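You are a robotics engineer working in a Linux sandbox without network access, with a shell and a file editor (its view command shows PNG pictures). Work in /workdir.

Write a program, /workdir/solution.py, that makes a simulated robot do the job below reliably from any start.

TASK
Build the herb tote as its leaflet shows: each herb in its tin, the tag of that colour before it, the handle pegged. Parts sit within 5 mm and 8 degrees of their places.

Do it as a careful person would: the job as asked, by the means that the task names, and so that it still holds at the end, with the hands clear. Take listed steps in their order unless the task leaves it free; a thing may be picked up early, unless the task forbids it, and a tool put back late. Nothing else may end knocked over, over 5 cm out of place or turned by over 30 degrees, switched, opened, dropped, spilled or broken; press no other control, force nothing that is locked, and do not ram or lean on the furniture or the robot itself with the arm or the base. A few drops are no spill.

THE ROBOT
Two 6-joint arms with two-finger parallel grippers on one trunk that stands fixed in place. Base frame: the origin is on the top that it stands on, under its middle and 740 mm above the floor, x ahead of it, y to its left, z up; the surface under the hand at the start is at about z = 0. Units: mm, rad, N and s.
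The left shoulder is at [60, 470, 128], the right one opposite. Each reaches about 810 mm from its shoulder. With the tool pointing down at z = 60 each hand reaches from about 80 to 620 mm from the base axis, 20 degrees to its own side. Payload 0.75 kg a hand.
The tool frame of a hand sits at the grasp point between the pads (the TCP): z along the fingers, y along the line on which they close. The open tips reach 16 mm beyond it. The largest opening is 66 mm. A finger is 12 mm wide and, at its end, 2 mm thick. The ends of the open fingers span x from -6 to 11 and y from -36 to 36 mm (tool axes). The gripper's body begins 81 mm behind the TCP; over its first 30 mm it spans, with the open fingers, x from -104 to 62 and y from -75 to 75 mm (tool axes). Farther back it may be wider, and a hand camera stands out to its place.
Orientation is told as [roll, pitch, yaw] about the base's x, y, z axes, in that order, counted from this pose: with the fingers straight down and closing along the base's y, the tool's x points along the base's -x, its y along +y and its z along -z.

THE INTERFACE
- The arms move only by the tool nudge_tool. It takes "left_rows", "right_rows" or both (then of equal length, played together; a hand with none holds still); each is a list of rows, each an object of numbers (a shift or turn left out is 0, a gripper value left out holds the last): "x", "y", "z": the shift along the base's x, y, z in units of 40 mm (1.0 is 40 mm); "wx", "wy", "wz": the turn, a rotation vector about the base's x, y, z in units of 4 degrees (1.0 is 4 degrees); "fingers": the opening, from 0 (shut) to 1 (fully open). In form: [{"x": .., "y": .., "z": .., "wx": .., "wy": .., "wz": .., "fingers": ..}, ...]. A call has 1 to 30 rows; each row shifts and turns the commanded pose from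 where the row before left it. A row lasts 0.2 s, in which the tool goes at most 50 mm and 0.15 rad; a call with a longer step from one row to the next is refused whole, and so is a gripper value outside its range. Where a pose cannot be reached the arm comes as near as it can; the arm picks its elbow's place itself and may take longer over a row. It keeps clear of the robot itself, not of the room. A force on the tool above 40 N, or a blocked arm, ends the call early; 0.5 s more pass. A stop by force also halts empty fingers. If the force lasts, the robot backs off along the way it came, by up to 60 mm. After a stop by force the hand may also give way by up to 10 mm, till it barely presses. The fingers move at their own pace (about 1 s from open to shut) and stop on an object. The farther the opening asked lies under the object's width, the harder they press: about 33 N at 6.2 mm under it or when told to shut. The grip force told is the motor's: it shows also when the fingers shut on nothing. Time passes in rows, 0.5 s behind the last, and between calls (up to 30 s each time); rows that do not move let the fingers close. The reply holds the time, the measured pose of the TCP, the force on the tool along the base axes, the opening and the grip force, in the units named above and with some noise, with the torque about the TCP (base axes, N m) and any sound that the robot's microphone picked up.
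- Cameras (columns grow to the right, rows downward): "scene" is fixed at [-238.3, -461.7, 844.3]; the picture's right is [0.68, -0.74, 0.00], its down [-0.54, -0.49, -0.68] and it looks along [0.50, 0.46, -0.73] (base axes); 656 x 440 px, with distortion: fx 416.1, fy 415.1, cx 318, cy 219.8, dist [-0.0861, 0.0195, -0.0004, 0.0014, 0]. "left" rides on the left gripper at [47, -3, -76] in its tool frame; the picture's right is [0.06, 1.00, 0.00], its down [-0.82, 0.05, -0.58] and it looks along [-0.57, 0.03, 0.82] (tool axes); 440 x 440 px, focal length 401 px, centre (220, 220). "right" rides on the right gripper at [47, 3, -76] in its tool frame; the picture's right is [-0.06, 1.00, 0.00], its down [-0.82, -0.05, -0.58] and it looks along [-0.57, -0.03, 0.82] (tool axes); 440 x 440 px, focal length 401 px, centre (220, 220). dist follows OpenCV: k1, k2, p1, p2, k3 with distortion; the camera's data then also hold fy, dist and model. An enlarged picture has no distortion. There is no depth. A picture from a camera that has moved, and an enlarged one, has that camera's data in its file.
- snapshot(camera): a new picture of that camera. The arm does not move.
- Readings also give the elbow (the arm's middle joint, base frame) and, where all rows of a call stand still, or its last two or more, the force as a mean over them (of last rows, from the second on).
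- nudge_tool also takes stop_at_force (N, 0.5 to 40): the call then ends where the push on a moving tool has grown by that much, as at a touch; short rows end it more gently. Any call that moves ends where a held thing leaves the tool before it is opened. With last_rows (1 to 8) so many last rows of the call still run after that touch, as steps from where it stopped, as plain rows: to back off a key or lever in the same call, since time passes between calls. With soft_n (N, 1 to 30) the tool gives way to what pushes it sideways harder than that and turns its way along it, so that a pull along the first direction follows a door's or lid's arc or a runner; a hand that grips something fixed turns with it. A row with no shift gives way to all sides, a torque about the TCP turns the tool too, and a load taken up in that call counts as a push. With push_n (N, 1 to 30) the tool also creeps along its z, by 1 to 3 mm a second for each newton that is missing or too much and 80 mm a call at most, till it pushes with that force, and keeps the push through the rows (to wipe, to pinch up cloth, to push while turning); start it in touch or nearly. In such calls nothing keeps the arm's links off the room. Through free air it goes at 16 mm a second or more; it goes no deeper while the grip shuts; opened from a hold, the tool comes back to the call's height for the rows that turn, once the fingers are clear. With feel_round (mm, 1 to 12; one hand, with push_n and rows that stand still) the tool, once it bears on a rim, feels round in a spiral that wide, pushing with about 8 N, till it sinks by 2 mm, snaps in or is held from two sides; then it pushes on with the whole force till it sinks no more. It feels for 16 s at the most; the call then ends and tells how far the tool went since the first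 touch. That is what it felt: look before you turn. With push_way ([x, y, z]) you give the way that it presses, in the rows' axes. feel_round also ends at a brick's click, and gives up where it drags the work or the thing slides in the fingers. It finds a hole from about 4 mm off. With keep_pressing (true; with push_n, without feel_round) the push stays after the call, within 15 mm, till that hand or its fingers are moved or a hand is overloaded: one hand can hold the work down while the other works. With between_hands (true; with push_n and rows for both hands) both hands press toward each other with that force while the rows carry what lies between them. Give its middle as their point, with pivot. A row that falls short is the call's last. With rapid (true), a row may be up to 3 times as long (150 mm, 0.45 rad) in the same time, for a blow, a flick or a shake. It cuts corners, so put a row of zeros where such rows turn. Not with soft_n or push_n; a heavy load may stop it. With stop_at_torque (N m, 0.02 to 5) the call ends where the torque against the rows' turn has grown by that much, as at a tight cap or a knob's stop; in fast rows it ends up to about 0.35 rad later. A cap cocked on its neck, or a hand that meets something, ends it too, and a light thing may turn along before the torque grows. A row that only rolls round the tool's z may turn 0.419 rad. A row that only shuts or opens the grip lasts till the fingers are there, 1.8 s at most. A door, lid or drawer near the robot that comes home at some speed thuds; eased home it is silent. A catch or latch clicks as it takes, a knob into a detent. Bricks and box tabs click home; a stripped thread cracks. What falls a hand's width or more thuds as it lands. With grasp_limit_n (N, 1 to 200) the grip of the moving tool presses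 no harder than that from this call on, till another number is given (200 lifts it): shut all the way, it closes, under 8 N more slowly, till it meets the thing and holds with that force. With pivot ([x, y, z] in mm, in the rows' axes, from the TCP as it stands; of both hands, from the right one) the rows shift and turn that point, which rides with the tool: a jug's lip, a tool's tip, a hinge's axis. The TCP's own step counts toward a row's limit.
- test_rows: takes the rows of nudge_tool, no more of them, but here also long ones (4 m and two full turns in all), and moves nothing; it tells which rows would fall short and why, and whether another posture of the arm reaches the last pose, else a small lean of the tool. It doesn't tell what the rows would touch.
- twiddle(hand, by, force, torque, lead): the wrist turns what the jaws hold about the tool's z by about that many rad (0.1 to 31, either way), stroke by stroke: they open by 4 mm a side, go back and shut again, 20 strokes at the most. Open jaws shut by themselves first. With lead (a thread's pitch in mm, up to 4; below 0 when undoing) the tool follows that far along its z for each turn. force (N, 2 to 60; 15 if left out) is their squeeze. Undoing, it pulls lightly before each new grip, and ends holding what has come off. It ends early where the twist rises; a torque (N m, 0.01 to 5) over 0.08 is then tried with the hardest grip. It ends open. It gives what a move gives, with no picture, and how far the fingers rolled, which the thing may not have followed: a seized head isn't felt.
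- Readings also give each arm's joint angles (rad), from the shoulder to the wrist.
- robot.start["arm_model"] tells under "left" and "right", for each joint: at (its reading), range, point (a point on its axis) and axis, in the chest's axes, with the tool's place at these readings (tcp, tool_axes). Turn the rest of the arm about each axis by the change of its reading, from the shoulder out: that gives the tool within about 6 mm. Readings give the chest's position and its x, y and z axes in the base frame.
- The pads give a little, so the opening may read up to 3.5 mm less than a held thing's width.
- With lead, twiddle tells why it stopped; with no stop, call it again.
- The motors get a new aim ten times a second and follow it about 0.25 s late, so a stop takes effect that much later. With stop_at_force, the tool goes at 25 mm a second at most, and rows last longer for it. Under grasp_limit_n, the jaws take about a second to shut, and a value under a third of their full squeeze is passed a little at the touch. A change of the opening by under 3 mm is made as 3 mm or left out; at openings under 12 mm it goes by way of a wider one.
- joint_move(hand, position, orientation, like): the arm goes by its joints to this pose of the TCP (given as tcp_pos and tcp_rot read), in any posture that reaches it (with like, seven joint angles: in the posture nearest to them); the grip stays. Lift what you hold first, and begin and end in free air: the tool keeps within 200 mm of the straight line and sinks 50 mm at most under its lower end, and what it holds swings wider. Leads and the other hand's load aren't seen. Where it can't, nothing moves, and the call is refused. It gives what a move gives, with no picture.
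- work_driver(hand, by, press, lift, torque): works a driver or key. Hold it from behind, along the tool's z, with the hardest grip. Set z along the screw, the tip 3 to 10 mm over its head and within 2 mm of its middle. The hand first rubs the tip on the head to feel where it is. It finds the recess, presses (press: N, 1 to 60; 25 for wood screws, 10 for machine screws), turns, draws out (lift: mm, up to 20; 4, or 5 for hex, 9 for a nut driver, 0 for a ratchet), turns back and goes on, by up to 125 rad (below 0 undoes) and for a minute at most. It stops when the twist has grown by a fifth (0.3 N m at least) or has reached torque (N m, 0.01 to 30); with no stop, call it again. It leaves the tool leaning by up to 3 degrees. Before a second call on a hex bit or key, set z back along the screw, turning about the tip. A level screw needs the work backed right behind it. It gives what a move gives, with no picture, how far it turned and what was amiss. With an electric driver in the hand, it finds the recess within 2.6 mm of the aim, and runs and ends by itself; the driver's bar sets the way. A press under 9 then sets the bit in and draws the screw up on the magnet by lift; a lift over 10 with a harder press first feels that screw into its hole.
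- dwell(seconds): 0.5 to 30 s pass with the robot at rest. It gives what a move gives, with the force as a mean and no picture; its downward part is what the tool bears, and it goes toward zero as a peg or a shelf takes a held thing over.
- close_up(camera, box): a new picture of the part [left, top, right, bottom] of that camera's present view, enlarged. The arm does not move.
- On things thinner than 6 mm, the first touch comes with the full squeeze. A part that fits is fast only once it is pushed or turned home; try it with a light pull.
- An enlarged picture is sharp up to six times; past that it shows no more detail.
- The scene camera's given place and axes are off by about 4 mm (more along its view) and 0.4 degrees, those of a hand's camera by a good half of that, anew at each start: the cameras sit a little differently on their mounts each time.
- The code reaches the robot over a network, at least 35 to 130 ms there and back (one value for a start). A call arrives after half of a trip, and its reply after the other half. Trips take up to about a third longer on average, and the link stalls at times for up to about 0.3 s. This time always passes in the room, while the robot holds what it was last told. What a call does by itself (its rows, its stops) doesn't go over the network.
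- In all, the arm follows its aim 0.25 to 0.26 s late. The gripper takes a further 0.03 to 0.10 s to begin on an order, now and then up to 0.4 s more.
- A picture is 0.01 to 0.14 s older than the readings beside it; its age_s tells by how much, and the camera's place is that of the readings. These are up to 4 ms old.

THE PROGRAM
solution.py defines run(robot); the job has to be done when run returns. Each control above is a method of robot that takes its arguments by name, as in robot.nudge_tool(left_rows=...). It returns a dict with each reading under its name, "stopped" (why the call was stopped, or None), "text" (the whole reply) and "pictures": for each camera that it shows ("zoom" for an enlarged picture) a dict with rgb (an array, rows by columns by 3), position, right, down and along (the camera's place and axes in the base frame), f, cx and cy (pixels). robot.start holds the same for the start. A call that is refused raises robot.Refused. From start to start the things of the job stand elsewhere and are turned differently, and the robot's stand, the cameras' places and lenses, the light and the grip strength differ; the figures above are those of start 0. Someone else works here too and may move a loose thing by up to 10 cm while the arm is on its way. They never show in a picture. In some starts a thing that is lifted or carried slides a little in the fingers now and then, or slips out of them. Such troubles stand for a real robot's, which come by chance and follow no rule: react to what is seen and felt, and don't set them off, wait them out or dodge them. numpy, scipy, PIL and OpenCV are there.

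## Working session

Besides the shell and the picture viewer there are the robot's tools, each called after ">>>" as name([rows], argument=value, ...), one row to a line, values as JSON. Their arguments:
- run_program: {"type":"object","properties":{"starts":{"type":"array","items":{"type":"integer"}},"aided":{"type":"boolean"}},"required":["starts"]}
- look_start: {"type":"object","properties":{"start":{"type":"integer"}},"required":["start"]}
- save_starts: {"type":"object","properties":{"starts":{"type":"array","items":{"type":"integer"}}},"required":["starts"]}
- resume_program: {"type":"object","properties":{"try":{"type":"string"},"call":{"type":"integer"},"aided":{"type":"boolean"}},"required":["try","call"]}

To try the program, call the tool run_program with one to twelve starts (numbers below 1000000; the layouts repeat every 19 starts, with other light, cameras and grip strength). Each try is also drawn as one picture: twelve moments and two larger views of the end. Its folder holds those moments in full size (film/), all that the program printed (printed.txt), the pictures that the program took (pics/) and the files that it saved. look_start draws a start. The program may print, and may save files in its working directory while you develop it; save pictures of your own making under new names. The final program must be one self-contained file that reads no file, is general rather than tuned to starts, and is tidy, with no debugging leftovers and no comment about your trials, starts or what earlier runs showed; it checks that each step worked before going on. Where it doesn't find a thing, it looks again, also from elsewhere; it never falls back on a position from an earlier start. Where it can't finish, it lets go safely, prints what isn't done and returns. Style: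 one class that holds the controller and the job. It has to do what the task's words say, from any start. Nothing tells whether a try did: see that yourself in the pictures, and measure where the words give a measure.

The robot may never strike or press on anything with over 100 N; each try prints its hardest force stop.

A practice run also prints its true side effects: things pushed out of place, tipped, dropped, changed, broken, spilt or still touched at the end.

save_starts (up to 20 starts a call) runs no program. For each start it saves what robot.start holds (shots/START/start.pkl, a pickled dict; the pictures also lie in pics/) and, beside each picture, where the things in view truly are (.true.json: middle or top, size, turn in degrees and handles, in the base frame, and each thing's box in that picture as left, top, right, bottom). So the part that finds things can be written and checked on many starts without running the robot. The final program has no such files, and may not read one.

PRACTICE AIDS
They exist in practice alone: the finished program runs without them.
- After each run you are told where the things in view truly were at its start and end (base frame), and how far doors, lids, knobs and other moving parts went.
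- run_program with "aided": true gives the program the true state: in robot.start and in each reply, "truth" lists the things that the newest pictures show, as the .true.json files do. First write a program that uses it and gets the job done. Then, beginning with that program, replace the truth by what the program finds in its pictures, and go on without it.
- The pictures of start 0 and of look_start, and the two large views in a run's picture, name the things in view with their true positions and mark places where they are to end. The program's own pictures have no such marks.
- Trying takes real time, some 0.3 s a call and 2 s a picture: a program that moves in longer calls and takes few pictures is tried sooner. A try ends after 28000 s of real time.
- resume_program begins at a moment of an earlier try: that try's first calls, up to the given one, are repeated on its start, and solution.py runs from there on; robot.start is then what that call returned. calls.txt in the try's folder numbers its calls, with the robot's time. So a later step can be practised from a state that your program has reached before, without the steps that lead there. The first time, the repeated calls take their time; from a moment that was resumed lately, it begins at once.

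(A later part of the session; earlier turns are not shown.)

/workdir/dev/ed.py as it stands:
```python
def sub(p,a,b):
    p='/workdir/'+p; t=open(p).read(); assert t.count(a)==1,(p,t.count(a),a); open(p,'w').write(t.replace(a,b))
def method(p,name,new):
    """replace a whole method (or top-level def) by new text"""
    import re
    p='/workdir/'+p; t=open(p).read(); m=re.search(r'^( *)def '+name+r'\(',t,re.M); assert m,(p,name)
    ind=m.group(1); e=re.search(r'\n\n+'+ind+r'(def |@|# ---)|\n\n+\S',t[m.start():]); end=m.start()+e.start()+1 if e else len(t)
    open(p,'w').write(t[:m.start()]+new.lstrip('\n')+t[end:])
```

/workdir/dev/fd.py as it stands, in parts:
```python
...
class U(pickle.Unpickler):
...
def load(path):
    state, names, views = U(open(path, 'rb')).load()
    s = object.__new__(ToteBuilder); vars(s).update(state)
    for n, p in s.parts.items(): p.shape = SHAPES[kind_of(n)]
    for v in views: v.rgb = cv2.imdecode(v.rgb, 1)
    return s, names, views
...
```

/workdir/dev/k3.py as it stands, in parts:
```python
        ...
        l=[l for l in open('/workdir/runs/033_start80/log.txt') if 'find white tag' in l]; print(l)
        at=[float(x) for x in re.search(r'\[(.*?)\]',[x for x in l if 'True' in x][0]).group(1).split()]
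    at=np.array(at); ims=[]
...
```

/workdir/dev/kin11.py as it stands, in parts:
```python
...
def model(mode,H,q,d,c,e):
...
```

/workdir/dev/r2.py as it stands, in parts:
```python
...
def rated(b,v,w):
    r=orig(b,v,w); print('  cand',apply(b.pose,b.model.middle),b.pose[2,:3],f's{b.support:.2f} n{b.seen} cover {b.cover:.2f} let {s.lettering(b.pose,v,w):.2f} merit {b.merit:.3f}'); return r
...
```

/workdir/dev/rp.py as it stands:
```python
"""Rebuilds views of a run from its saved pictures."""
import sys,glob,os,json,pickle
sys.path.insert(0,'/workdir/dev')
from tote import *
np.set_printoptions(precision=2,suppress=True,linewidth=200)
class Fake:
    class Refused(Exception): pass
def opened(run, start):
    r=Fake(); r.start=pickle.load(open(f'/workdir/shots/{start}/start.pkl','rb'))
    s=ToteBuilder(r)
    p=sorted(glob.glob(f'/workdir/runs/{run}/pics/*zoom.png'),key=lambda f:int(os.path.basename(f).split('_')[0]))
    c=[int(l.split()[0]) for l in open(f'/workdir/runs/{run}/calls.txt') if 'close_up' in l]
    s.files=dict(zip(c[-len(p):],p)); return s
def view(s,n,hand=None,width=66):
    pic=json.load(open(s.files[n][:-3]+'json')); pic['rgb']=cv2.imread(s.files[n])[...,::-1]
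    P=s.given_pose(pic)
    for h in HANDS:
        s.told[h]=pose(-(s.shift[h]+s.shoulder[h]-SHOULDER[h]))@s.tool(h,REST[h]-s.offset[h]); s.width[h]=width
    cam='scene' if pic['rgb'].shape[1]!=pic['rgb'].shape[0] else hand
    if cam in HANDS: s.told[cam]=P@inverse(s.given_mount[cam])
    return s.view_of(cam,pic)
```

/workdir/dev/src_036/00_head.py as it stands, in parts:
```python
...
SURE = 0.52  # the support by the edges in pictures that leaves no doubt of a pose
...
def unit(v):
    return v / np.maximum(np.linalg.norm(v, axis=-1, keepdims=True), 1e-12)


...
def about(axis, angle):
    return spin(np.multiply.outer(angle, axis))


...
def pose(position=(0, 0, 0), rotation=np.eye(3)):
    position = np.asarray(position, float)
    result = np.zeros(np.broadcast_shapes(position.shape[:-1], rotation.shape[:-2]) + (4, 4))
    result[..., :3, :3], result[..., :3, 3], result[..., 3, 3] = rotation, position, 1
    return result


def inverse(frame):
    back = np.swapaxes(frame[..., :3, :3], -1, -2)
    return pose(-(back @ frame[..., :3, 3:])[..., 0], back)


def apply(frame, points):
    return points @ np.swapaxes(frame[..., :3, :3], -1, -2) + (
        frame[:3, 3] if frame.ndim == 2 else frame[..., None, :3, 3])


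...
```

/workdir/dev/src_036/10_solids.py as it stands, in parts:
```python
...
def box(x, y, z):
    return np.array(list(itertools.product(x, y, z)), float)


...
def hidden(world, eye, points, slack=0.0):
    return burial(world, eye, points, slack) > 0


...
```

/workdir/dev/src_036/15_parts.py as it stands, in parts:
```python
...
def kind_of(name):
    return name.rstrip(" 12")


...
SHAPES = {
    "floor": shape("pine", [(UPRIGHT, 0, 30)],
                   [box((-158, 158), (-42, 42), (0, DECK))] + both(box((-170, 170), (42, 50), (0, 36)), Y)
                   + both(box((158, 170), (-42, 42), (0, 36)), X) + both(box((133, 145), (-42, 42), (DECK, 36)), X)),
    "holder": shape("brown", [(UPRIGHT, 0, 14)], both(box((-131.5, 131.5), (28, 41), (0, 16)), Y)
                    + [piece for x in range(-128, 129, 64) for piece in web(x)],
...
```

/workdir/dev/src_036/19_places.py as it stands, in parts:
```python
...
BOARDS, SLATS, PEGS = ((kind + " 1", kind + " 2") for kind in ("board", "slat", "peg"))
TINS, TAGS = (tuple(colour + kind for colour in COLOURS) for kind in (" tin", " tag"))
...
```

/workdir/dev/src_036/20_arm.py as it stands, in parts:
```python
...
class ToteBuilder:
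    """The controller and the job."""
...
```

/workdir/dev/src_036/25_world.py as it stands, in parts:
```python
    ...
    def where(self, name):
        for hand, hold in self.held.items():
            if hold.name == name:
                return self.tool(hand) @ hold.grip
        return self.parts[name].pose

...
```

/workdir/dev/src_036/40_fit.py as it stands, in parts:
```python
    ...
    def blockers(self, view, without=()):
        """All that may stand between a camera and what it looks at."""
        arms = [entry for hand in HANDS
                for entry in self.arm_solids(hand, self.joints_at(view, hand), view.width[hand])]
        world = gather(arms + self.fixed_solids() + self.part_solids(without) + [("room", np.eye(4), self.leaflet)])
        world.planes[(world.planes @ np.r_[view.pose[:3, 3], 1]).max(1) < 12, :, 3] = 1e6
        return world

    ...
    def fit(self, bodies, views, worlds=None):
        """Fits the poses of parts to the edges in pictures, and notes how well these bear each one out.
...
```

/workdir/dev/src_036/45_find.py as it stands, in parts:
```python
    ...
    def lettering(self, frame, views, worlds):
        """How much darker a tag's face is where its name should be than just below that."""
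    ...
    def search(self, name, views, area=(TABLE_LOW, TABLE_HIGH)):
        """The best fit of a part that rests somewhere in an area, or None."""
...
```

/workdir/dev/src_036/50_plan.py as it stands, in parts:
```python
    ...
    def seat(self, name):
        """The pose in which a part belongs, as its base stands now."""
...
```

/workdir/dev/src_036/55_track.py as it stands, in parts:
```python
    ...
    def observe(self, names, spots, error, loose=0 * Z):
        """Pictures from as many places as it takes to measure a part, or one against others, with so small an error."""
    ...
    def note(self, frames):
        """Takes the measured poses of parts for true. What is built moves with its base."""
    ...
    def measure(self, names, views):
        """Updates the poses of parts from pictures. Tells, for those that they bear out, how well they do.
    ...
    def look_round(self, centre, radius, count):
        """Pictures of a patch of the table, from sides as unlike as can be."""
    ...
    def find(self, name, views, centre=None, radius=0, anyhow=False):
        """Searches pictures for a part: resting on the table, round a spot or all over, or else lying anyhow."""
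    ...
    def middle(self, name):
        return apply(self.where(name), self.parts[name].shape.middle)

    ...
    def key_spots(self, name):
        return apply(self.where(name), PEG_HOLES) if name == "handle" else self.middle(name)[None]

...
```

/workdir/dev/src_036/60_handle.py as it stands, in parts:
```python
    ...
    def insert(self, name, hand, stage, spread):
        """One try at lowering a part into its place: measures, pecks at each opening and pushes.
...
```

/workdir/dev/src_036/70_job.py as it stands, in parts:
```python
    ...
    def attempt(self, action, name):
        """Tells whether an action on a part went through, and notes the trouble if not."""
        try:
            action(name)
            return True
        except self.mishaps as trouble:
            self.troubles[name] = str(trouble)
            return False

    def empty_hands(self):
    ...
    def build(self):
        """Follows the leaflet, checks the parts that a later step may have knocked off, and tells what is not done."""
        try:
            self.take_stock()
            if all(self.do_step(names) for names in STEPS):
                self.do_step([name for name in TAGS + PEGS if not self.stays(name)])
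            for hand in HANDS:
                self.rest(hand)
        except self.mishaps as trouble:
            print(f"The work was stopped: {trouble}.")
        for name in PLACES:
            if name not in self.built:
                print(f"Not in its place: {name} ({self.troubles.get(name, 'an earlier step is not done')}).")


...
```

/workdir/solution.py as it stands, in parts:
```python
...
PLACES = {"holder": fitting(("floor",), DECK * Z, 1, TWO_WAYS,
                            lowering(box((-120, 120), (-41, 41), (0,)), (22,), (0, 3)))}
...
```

View /workdir/view/a.png

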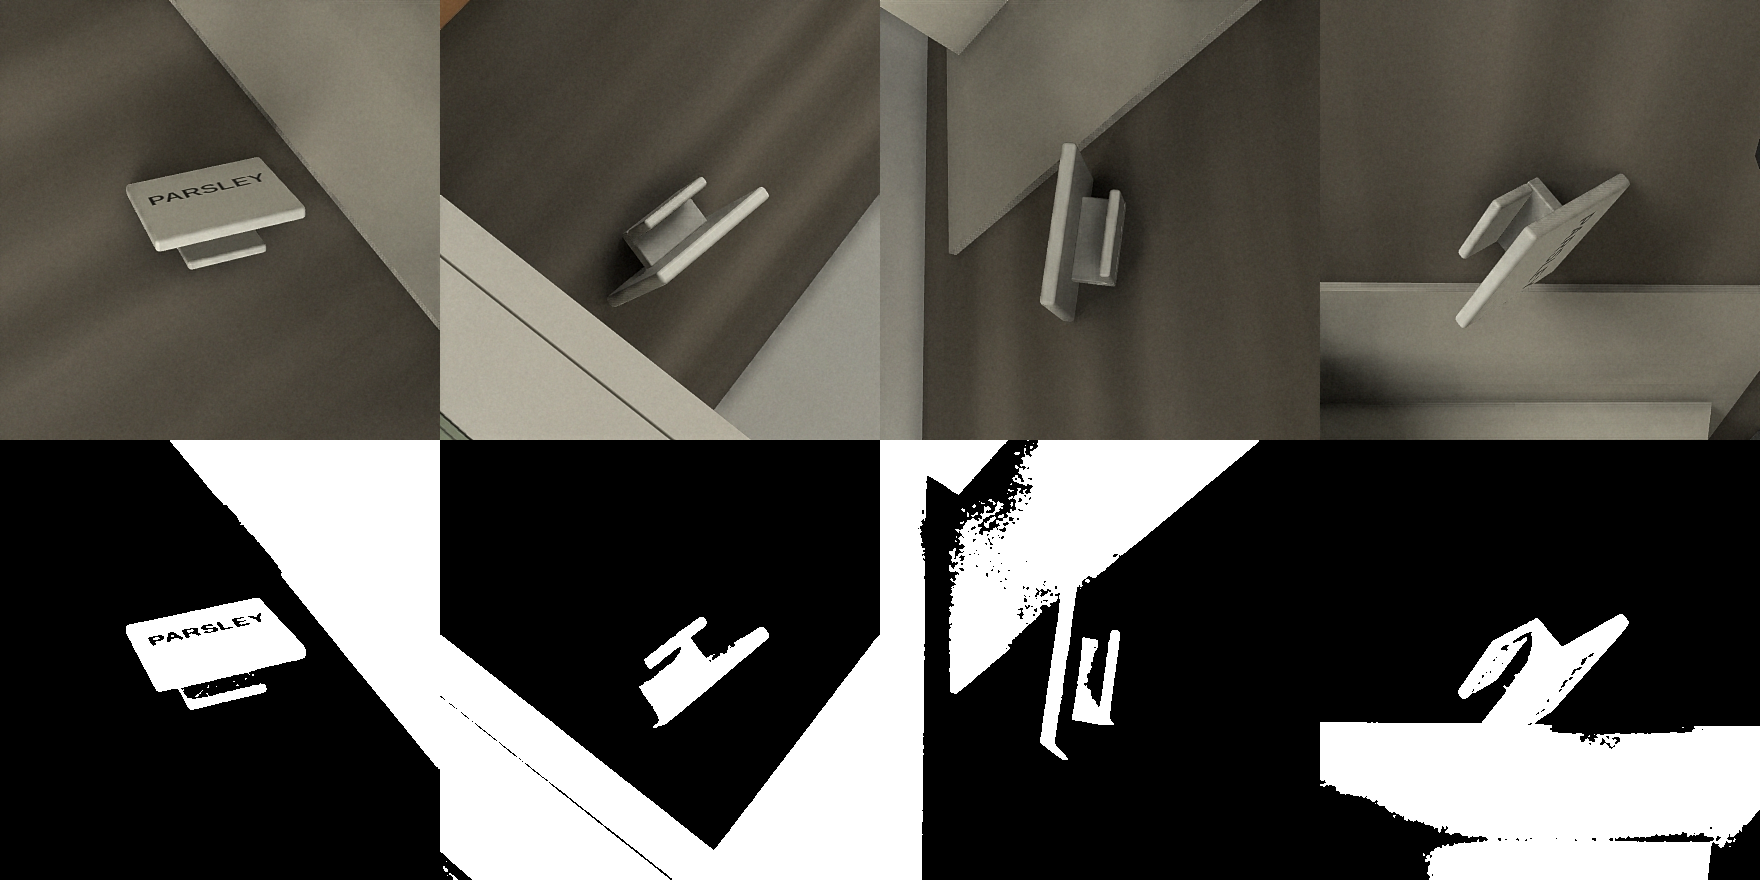

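```bash
cd /workdir; python3 - <<'E'
import sys; sys.path.insert(0,'dev')
from ed import *
method('src/55_track.py','confirm','''    def tell_way_up(self, name, views):
        """A tag's plate looks the same upside down. Takes it to lie the way that its hook and lettering bear out."""
        worlds = [self.blockers(view, [name]) for view in views]
        bodies = [self.body(name, self.where(name) @ pose(rotation=about(Y, turn)), 1.5, 0.08) for turn in (0, np.pi)]
        for body in bodies:
            self.fit([body], views, [worlds])
            body.cover = 1
            self.rated(body, views, worlds)
        if bodies[1].merit > bodies[0].merit + 0.02:
            self.note({name: bodies[1].pose})

    def confirm(self, name, anyhow=False):
        """Takes a close look at a loose part. Tells whether it is about where it was thought to be."""
        centre = self.middle(name)
        if name in TAGS and (anyhow or centre[2] < 60):
            views = self.look_round(centre, 40, 4)
            found = self.find(name, views, centre, 20, anyhow)
        else:
            views, found = self.observe([name], self.key_spots(name), 0.45), False
        found = found or self.measure([name], views).get(name, 0) > (SURE if name in SLATS + TAGS else 0)
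        if found and name in TAGS:
            self.tell_way_up(name, views)
        return found
''')
E
python3 dev/build.py; grep -n -A30 "def tell_way_up" src/55_track.py | tail -8; grep -A3 -E "> (locate|is_home) .* tag" runs/035_start118/log.txt | cut -c1-150 | head -40; cat dev/fd.py | head -20
```

```text
292-
293-    def review(self, centre, views):
294-        """Measures the loose things round a spot again, and takes the parts among them that are gone for fallen."""
295-        for name in [name for name in self.parts if name not in self.built + ["floor"] and not self.holder_of(name)]:
296-            near = np.linalg.norm((self.middle(name) - centre)[:2]) < 200
297-            if near and not self.measure([name], views) and name in PLACES and not self.colour_fits(name, views):
298-                self.lose(name)
299-
 205   63  > locate pink tag
 217   64   find pink tag True [287.1 381.1  14.3] up [ 0.  -0.5  0.9]
 217   66  plan pink tag give 0 (1.4, ['left w44 k0.0 at[ 0. -2. 12.] z[ 0.   0.3 -0.9]'])
 217   66  > set_down pink tag 
--
1111  150  > locate blue tag
1124  151   find blue tag True [603.8 436.2   8. ] up [ 0.  -0.7 -0.7]
1124  151  misfit blue tag = 484.51 2.35 [-245.7  409.8  -80.3]
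1124  152  plan blue tag give 0 (8.2, ['left w44 k0.0 at[  0.  -2. -12.] z[0.  0.5 0.9]', 'right w3 k0 at[ 1. -2. 15.] z[-0.5  0.  -0.9]'])
--
1313  160  > is_home blue tag
1322  161   fit#140 slrlll [blue tag s0.74 n497 d[ 1.2 -1.4 -0.5  0.1  0.6 -0.2]] [slat 2 s0.76 n345 d[ 0.7 -0.3 -0.4  0.1 -0.2 -0.1]] [floor s0.69 n3
1322  161   misfit blue tag = 1.27 0.01 [ 1.2  0.4 -0.2]
1322  161  < is_home True
--
1322  161  > locate pink tag
1336  162   find pink tag True [134.4 178.   14.6] up [-0.  -0.5  0.9]
1336  162  misfit pink tag = 150.99 0.56 [-99.6 -85.7 -74.3]
1336  163  plan pink tag give 0 (1.7, ['left w44 k0.0 at[ 0. -2. 12.] z[ 0.   0.6 -0.8]'])
--
1416  169  > is_home pink tag
1438  171   fit#150 slrlllrrr [pink tag s0.70 n842 d[ 0.2 -0.  -0.5  0.3 -1.8 -0.2]] [slat 2 s0.76 n469 d[ 0.5  0.  -0.4 -0.1 -0.1 -0.1]] [floor s0.69
1438  171   misfit pink tag = 0.29 0.03 [ 0.1 -0.3 -0. ]
1438  171  < is_home True
--
1438  171  > locate yellow tag
1449  172   find yellow tag True [194.4 451.7   8.6] up [ 0.  -0.7 -0.7]
1449  172  misfit yellow tag = 437.36 2.58 [-430.1    0.3  -79.3]
1449  173  plan yellow tag give 0 (7.3, ['left w3 k0.0 at[  1.  -2. -15.] z[-0.3  0.   0.9]', 'right w44 k0 at[ 0. -2. 12.] z[ 0.   0.2 -1. ]'])
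--
1554  178  > is_home yellow tag
1575  180   fit#162 slrlllrrr [yellow tag s0.72 n751 d[ 0.2 -0.1  0.3 -0.2 -2.3  0.1]] [slat 2 s0.76 n555 d[ 0.6 -0.2  0.1 -0.   0.1  0. ]] [floor s0.
1575  180   misfit yellow tag = 0.49 0.04 [-0.1 -0.4  0.2]
1575  180  < is_home True
--
1575  180  > locate white tag
1586  181   find white tag True [624.1 346.1   8.1] up [-0.  -0.7 -0.7]
1586  181  misfit white tag = 548.89 2.33 [-346.4  417.4  -84. ]
1586  182  plan white tag give 0 (10.6, ['left w3 k0.0 at[-18.  -2. -10.] z[0.3 0.  0.9]', 'right w3 k0 at[-0. -2. 15.] z[ 0.2  0.  -1. ]'])
--
"""Offline replays of dumped measurements."""
import sys, pickle, glob, os, json, copy
sys.path.insert(0, '/workdir/dev')
import tote; from tote import *
sys.modules['solution'] = tote
np.set_printoptions(precision=1, suppress=True, linewidth=200)
class U(pickle.Unpickler):
    def find_class(s, m, n):
        try: return super().find_class(m, n)
        except Exception: return getattr(tote, n)
def load(path):
    state, names, views = U(open(path, 'rb')).load()
    s = object.__new__(ToteBuilder); vars(s).update(state)
    for n, p in s.parts.items(): p.shape = SHAPES[kind_of(n)]
    for v in views: v.rgb = cv2.imdecode(v.rgb, 1)
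    return s, names, views
def from_pics(s, run, calls):
    p = sorted(glob.glob(f'/workdir/runs/{run}/pics/*zoom.png'), key=lambda f: int(os.path.basename(f).split('_')[0]))
    c = [int(l.split()[0]) for l in open(f'/workdir/runs/{run}/calls.txt') if 'close_up' in l]
    m = dict(zip(c[-len(p):], p)); pics = []
```

```bash
cd /workdir/dev; cat > r3.py <<'E'
from fd import *
import rp, re
k,n=map(int,sys.argv[1].split('/'))
FLIP=pose(rotation=about(Y,np.pi))
def margin(s,name,V):
    ms=[]; orig=ToteBuilder.rated
    s.rated=lambda b,v,w:(ms.append(orig(s,b,v,w)),b)[1]
    s.tell_way_up(name,V); del s.rated
    return ms[0].merit-ms[1].merit, ms[0].support
for run in sorted(glob.glob('/workdir/runs/03[45]_*'))[k::n]:
    L=open(run+'/log.txt').read().split('\n'); out=[]
    p=sorted(glob.glob(run+'/pics/*zoom.png'),key=lambda f:int(os.path.basename(f).split('_')[0]))
    c=[int(l.split()[0]) for l in open(run+'/calls.txt') if 'close_up' in l]
    for name in TAGS:
        s=object.__new__(ToteBuilder); vars(s).update(U(open(f'{run}/ck_{name.replace(" ","_")}.pkl','rb')).load())
        for q,part in s.parts.items(): part.shape=SHAPES[kind_of(q)]
        s.files=dict(zip(c[-len(p):],p)); s.built.remove(name)
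        end=[i for i,l in enumerate(L) if f'CHECKPOINT {name}' in l][0]
        i=max(i for i,l in enumerate(L[:end]) if f'> is_home {name}' in l)
        cams=L[i+1].split()[3]; ns=[x for x in c if int(L[i].split()[0])<x<=int(L[i+1].split()[0])]
        V=[rp.view(s,x,{'l':'left','r':'right','s':None}[h]) for x,h in zip(ns,cams)]
        V=[v for j,v in enumerate(V) if not (j<3 and j>0 and False)]
        a=margin(s,name,V)
        i=max(i for i,l in enumerate(L[:end]) if f'> locate {name}' in l)
        b=None
        if f'find {name} True' in L[i+1]:
            centre=np.array(re.search(r'\[(.*?)\]',L[i+1]).group(1).split(),float)
            ns=[x for x in c if int(L[i].split()[0])<x<=int(L[i+1].split()[0])]
            V=[rp.view(s,x,'left' if centre[1]>0 else 'right') for x in ns][1:]
            if s.find(name,V,centre,20): b=margin(s,name,V)
        out.append(f'{name[0]} {a[0]:.2f}/{a[1]:.2f} '+(f'{b[0]:.2f}/{b[1]:.2f}' if b else '-'))
    print(os.path.basename(run),' | '.join(out),flush=True)
E
export OMP_NUM_THREADS=1; (python3 r3.py 0/2 > /tmp/r30 2>&1 &  python3 r3.py 1/2 > /tmp/r31 2>&1; wait); cat /tmp/r30 /tmp/r31 | cut -c1-200
```

```text
034_start100 b 0.30/0.72 0.31/0.77 | p 0.30/0.71 0.28/0.81 | y 0.33/0.70 0.30/0.82 | w 0.32/0.70 0.43/0.65
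Traceback (most recent call last):
  File "/workdir/dev/r3.py", line 21, in <module>
    V=[rp.view(s,x,{'l':'left','r':'right','s':None}[h]) for x,h in zip(ns,cams)]
                   ~~~~~~~~~~~~~~~~~~~~~~~~~~~~~~~~~^^^
KeyError: 'i'
034_start101 b 0.26/0.69 0.26/0.72 | p 0.31/0.76 0.26/0.77 | y 0.42/0.74 0.28/0.76 | w 0.37/0.69 0.32/0.77
034_start105 b 0.19/0.55 0.22/0.70 | p 0.16/0.59 0.30/0.66 | y 0.37/0.68 0.26/0.75 | w 0.31/0.70 0.30/0.59
034_start108 b 0.12/0.73 0.27/0.69 | p 0.22/0.69 0.35/0.75 | y 0.30/0.76 0.35/0.80 | w 0.32/0.70 0.33/0.73
034_start112 b 0.26/0.72 - | p 0.26/0.72 0.32/0.75 | y 0.30/0.74 0.25/0.79 | w 0.25/0.71 -
034_start95 b 0.28/0.63 0.19/0.71 | p 0.36/0.68 0.32/0.74 | y 0.40/0.69 0.29/0.86 | w 0.51/0.62 0.39/0.81
Traceback (most recent call last):
  File "/workdir/dev/r3.py", line 21, in <module>
    V=[rp.view(s,x,{'l':'left','r':'right','s':None}[h]) for x,h in zip(ns,cams)]
                   ~~~~~~~~~~~~~~~~~~~~~~~~~~~~~~~~~^^^
KeyError: 'i'
```

```bash
cd /workdir/dev; python3 - <<'E'
s=open('r3.py').read()
s=s.replace("cams=L[i+1].split()[3]; ns=[x for x in c if int(L[i].split()[0])<x<=int(L[i+1].split()[0])]","j=min(j for j in range(i,end) if 'fit#' in L[j]); cams=L[j].split()[3]; ns=[x for x in c if int(L[i].split()[0])<x<=int(L[j].split()[0])]")
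open('r3.py','w').write(s)
E
export OMP_NUM_THREADS=1; (python3 r3.py 0/2 > /tmp/r30 2>&1 &  python3 r3.py 1/2 > /tmp/r31 2>&1; wait); cat /tmp/r30 /tmp/r31 | cut -c1-200
cat > r4.py <<'E'
from rp import *
s=pickle.load(open('cache/s137.pkl','rb'))
name='white tag'
for n in list(s.parts):
    if n not in (name,'stand','rack','rail','handle','peg 1','peg 2'): del s.parts[n]
V=[view(s,n,'left') for n in (1472,1475,1478,1480)]
s.look_round=lambda *a:V
print(s.confirm(name), s.middle(name), s.where(name)[2,:3])
# on the slat
s.parts['floor']=Record(shape=SHAPES['floor'],pose=pose((274.5,57.5,0),about(Z,np.radians(-84))))
s.parts['slat 2']=Record(shape=SHAPES['slat'],pose=s.where('floor')@pose((0,-42,55.5)))
V=[view(s,n,h) for n,h in ((1944,'left'),(1945,'right'),(1949,'left'),(1951,'left'),(1953,'left'))]
s.parts[name].pose=s.seat(name)@pose(6*Z); s.observe=lambda *a:V
s.measure(['slat 2'],V); s.parts[name].pose=s.seat(name)@pose(6*Z); print(s.measure([name],V), s.where(name)[2,:3])
orig=s.rated
def rated(b,v,w):
    r=orig(b,v,w); print('  cand',apply(b.pose,b.model.middle),b.pose[2,:3],f's{b.support:.2f} n{b.seen} let {s.lettering(b.pose,v,w):.2f} merit {b.merit:.3f}'); return r
s.rated=rated
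print(s.confirm(name), s.middle(name), s.where(name)[2,:3])
E
python3 r4.py
```

```text
034_start100 b 0.30/0.72 0.31/0.77 | p 0.30/0.71 0.28/0.81 | y 0.33/0.70 0.30/0.82 | w 0.32/0.70 0.43/0.65
034_start103 b 0.19/0.69 0.24/0.77 | p 0.13/0.71 0.30/0.74 | y 0.33/0.72 0.36/0.75 | w 0.27/0.72 0.29/0.68
034_start107 b 0.09/0.56 0.26/0.77 | p 0.37/0.63 0.27/0.68 | y 0.27/0.63 0.27/0.77 | w 0.16/0.65 0.34/0.68
034_start111 b 0.22/0.71 0.31/0.71 | p 0.27/0.69 0.23/0.77 | y 0.31/0.75 0.25/0.77 | w 0.33/0.73 0.13/0.68
034_start113 b 0.24/0.64 0.26/0.68 | p 0.25/0.73 - | y 0.18/0.72 0.28/0.81 | w 0.19/0.54 0.24/0.68
034_start97 b 0.30/0.72 0.31/0.70 | p 0.25/0.70 0.32/0.67 | y 0.32/0.71 0.32/0.72 | w 0.21/0.65 0.32/0.75
035_start114 b 0.30/0.73 0.25/0.72 | p 0.41/0.74 0.28/0.76 | y 0.45/0.77 0.23/0.85 | w 0.34/0.75 0.35/0.78
035_start118 b 0.31/0.66 0.30/0.71 | p 0.13/0.63 0.30/0.74 | y 0.31/0.67 0.23/0.80 | w 0.20/0.69 0.30/0.72
035_start121 b 0.29/0.73 0.25/0.75 | p 0.23/0.71 0.24/0.76 | y 0.31/0.73 0.32/0.73 | w 0.19/0.60 0.34/0.63
035_start124 b 0.25/0.63 0.22/0.76 | p 0.28/0.66 0.35/0.76 | y 0.20/0.67 0.36/0.78 | w 0.32/0.73 0.41/0.71
035_start128 b 0.26/0.75 0.24/0.74 | p 0.29/0.73 0.14/0.65 | y 0.39/0.71 0.24/0.80 | w 0.28/0.71 0.26/0.65
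035_start130 b 0.22/0.59 0.27/0.69 | p 0.22/0.70 0.21/0.78 | y 0.28/0.73 0.29/0.80 | w 0.33/0.70 0.11/0.65
034_start101 b 0.26/0.69 0.26/0.72 | p 0.31/0.76 0.26/0.77 | y 0.42/0.74 0.28/0.76 | w 0.37/0.69 0.32/0.77
034_start105 b 0.19/0.55 0.22/0.70 | p 0.16/0.59 0.30/0.66 | y 0.37/0.68 0.26/0.75 | w 0.31/0.70 0.30/0.59
034_start108 b 0.12/0.73 0.27/0.69 | p 0.22/0.69 0.35/0.75 | y 0.30/0.76 0.35/0.80 | w 0.32/0.70 0.33/0.73
034_start112 b 0.26/0.72 - | p 0.26/0.72 0.32/0.75 | y 0.30/0.74 0.25/0.79 | w 0.25/0.71 -
034_start95 b 0.28/0.63 0.19/0.71 | p 0.36/0.68 0.32/0.74 | y 0.40/0.69 0.29/0.86 | w 0.51/0.62 0.39/0.81
034_start98 b 0.35/0.74 0.31/0.73 | p 0.23/0.76 0.31/0.73 | y 0.24/0.70 0.27/0.76 | w 0.27/0.73 0.26/0.75
035_start115 b 0.27/0.71 0.24/0.77 | p 0.27/0.68 0.36/0.67 | y 0.35/0.70 0.33/0.80 | w 0.31/0.72 0.38/0.70
035_start120 b 0.30/0.74 0.27/0.73 | p 0.29/0.74 0.34/0.77 | y 0.30/0.74 0.13/0.74 | w 0.23/0.63 0.32/0.78
035_start123 b 0.20/0.69 0.30/0.66 | p 0.28/0.66 0.28/0.75 | y 0.38/0.69 0.28/0.76 | w 0.23/0.68 0.29/0.70
035_start125 b 0.24/0.72 0.22/0.68 | p 0.25/0.73 0.34/0.68 | y 0.31/0.66 0.31/0.77 | w 0.23/0.63 0.23/0.70
035_start129 b 0.28/0.68 0.25/0.72 | p 0.29/0.66 0.32/0.69 | y 0.23/0.67 0.29/0.69 | w 0.25/0.59 -
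035_start132 b 0.17/0.60 0.32/0.69 | p 0.33/0.65 0.18/0.70 | y 0.31/0.71 0.30/0.82 | w 0.20/0.65 0.33/0.69
True [623.28 344.39   7.  ] [ 0.01 -0.75 -0.67]
{'white tag': np.float64(0.5656226701878783)} [ 0.04 -0.02  1.  ]
  cand [242.6  -42.07  95.64] [ 0.08 -0.03  1.  ] s0.57 n231 let 0.00 merit 0.243
  cand [242.74 -41.42  94.96] [-0.01 -0.   -1.  ] s0.63 n256 let 0.00 merit 0.291
True [242.74 -41.42  94.96] [-0.01 -0.   -1.  ]
```

```bash
cd /workdir/dev; cat >> r4.py <<'E'
P=s.where(name); band=box(np.linspace(-11,11,23),(-3,),(2,3,4,5))
for v in V:
    eye,spots=v.pose[:3,3],apply(P,np.vstack([band,band*[1,1,-1]])); w=s.blockers(v,[name])
    who=[w.owners[k] for k in range(len(w.owners)) if hidden(Record(planes=w.planes[k:k+1],low=w.low[k:k+1],high=w.high[k:k+1]),eye,spots).any()]
    print(v.camera, round(float(unit(spots[0]-eye)@P[:3,1]),2), who, [ (w.low[k].round(),w.high[k].round()) for k in range(len(w.owners)) if w.owners[k]=='room' and hidden(Record(planes=w.planes[k:k+1],low=w.low[k:k+1],high=w.high[k:k+1]),eye,spots).any()][:2])
print(apply(inverse(s.seat(name)),s.middle(name)))
E
python3 r4.py | tail -6; sed -n 1,16p ../src/40_fit.py
```

```text
left -0.18 [] []
right -0.08 [] []
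left 0.85 [None] []
left 0.82 [None] []
left 0.6 [] []
[-1.    5.03  6.3 ]

    # ---------------------------------------------------------------- measuring parts by their edges

    def blockers(self, view, without=()):
        """All that may stand between a camera and what it looks at."""
        arms = [entry for hand in HANDS
                for entry in self.arm_solids(hand, self.joints_at(view, hand), view.width[hand])]
        world = gather(arms + self.fixed_solids() + self.part_solids(without) + [("room", np.eye(4), self.leaflet)])
        world.planes[(world.planes @ np.r_[view.pose[:3, 3], 1]).max(1) < 12, :, 3] = 1e6
        return world

    def tones(self, view):
        """The picture as logarithms of brightness and of two colour ratios."""
        if not hasattr(view, "tones"):
            view.tones = cv2.transform(np.log(view.rgb * self.gain[view.camera] + np.float32(12)),
                                       np.array([[0.25, 0.5, 0.25], [1, -1, 0], [0, -1, 1]]))
```

```bash
cd /workdir; python3 - <<'E'
import sys; sys.path.insert(0,'dev')
from ed import *
sub('src/70_job.py','''        """Tells whether an action on a part went through, and notes the trouble if not."""''','''        """Tells whether an action on a part went through, and reports the trouble if not."""''')
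sub('src/70_job.py','''            self.troubles[name] = str(trouble)
''','''            self.troubles[name] = str(trouble)
            print(f"Setback with {name}: {trouble}.")
''')
sub('src/70_job.py','''        for name in PLACES:
            if name not in self.built:
                print(f"Not in its place: {name} ({self.troubles.get(name, 'an earlier step is not done')}).")
''','''        missing = [name for name in PLACES if name not in self.built]
        for name in missing:
            print(f"Not in its place: {name} ({self.troubles.get(name, 'an earlier step is not done')}).")
        if not missing:
            print("The tote is built.")
''')
E
python3 dev/build.py final; awk 'length>120' solution.py; cp solution.py dev/final_037.py; cp -r src dev/src_037; diff dev/final_036.py solution.py; rm -rf runs/02[0-8]_*/pics
```

```text
2048a2049,2059
>     def tell_way_up(self, name, views):
>         """A tag's plate looks the same upside down. Takes it to lie the way that its hook and lettering bear out."""
>         worlds = [self.blockers(view, [name]) for view in views]
>         bodies = [self.body(name, self.where(name) @ pose(rotation=about(Y, turn)), 1.5, 0.08) for turn in (0, np.pi)]
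>         for body in bodies:
>             self.fit([body], views, [worlds])
>             body.cover = 1
>             self.rated(body, views, worlds)
>         if bodies[1].merit > bodies[0].merit + 0.02:
>             self.note({name: bodies[1].pose})
> 
2054,2055c2065
<             if self.find(name, views, centre, 20, anyhow):
<                 return True
---
>             found = self.find(name, views, centre, 20, anyhow)
2057,2058c2067,2071
<             views = self.observe([name], self.key_spots(name), 0.45)
<         return self.measure([name], views).get(name, 0) > (SURE if name in SLATS + TAGS else 0)
---
>             views, found = self.observe([name], self.key_spots(name), 0.45), False
>         found = found or self.measure([name], views).get(name, 0) > (SURE if name in SLATS + TAGS else 0)
>         if found and name in TAGS:
>             self.tell_way_up(name, views)
>         return found
2544c2557
<         """Tells whether an action on a part went through, and notes the trouble if not."""
---
>         """Tells whether an action on a part went through, and reports the trouble if not."""
2549a2563
>             print(f"Setback with {name}: {trouble}.")
2583,2585c2597,2601
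<         for name in PLACES:
<             if name not in self.built:
<                 print(f"Not in its place: {name} ({self.troubles.get(name, 'an earlier step is not done')}).")
---
>         missing = [name for name in PLACES if name not in self.built]
>         for name in missing:
>             print(f"Not in its place: {name} ({self.troubles.get(name, 'an earlier step is not done')}).")
>         if not missing:
>             print("The tote is built.")
```

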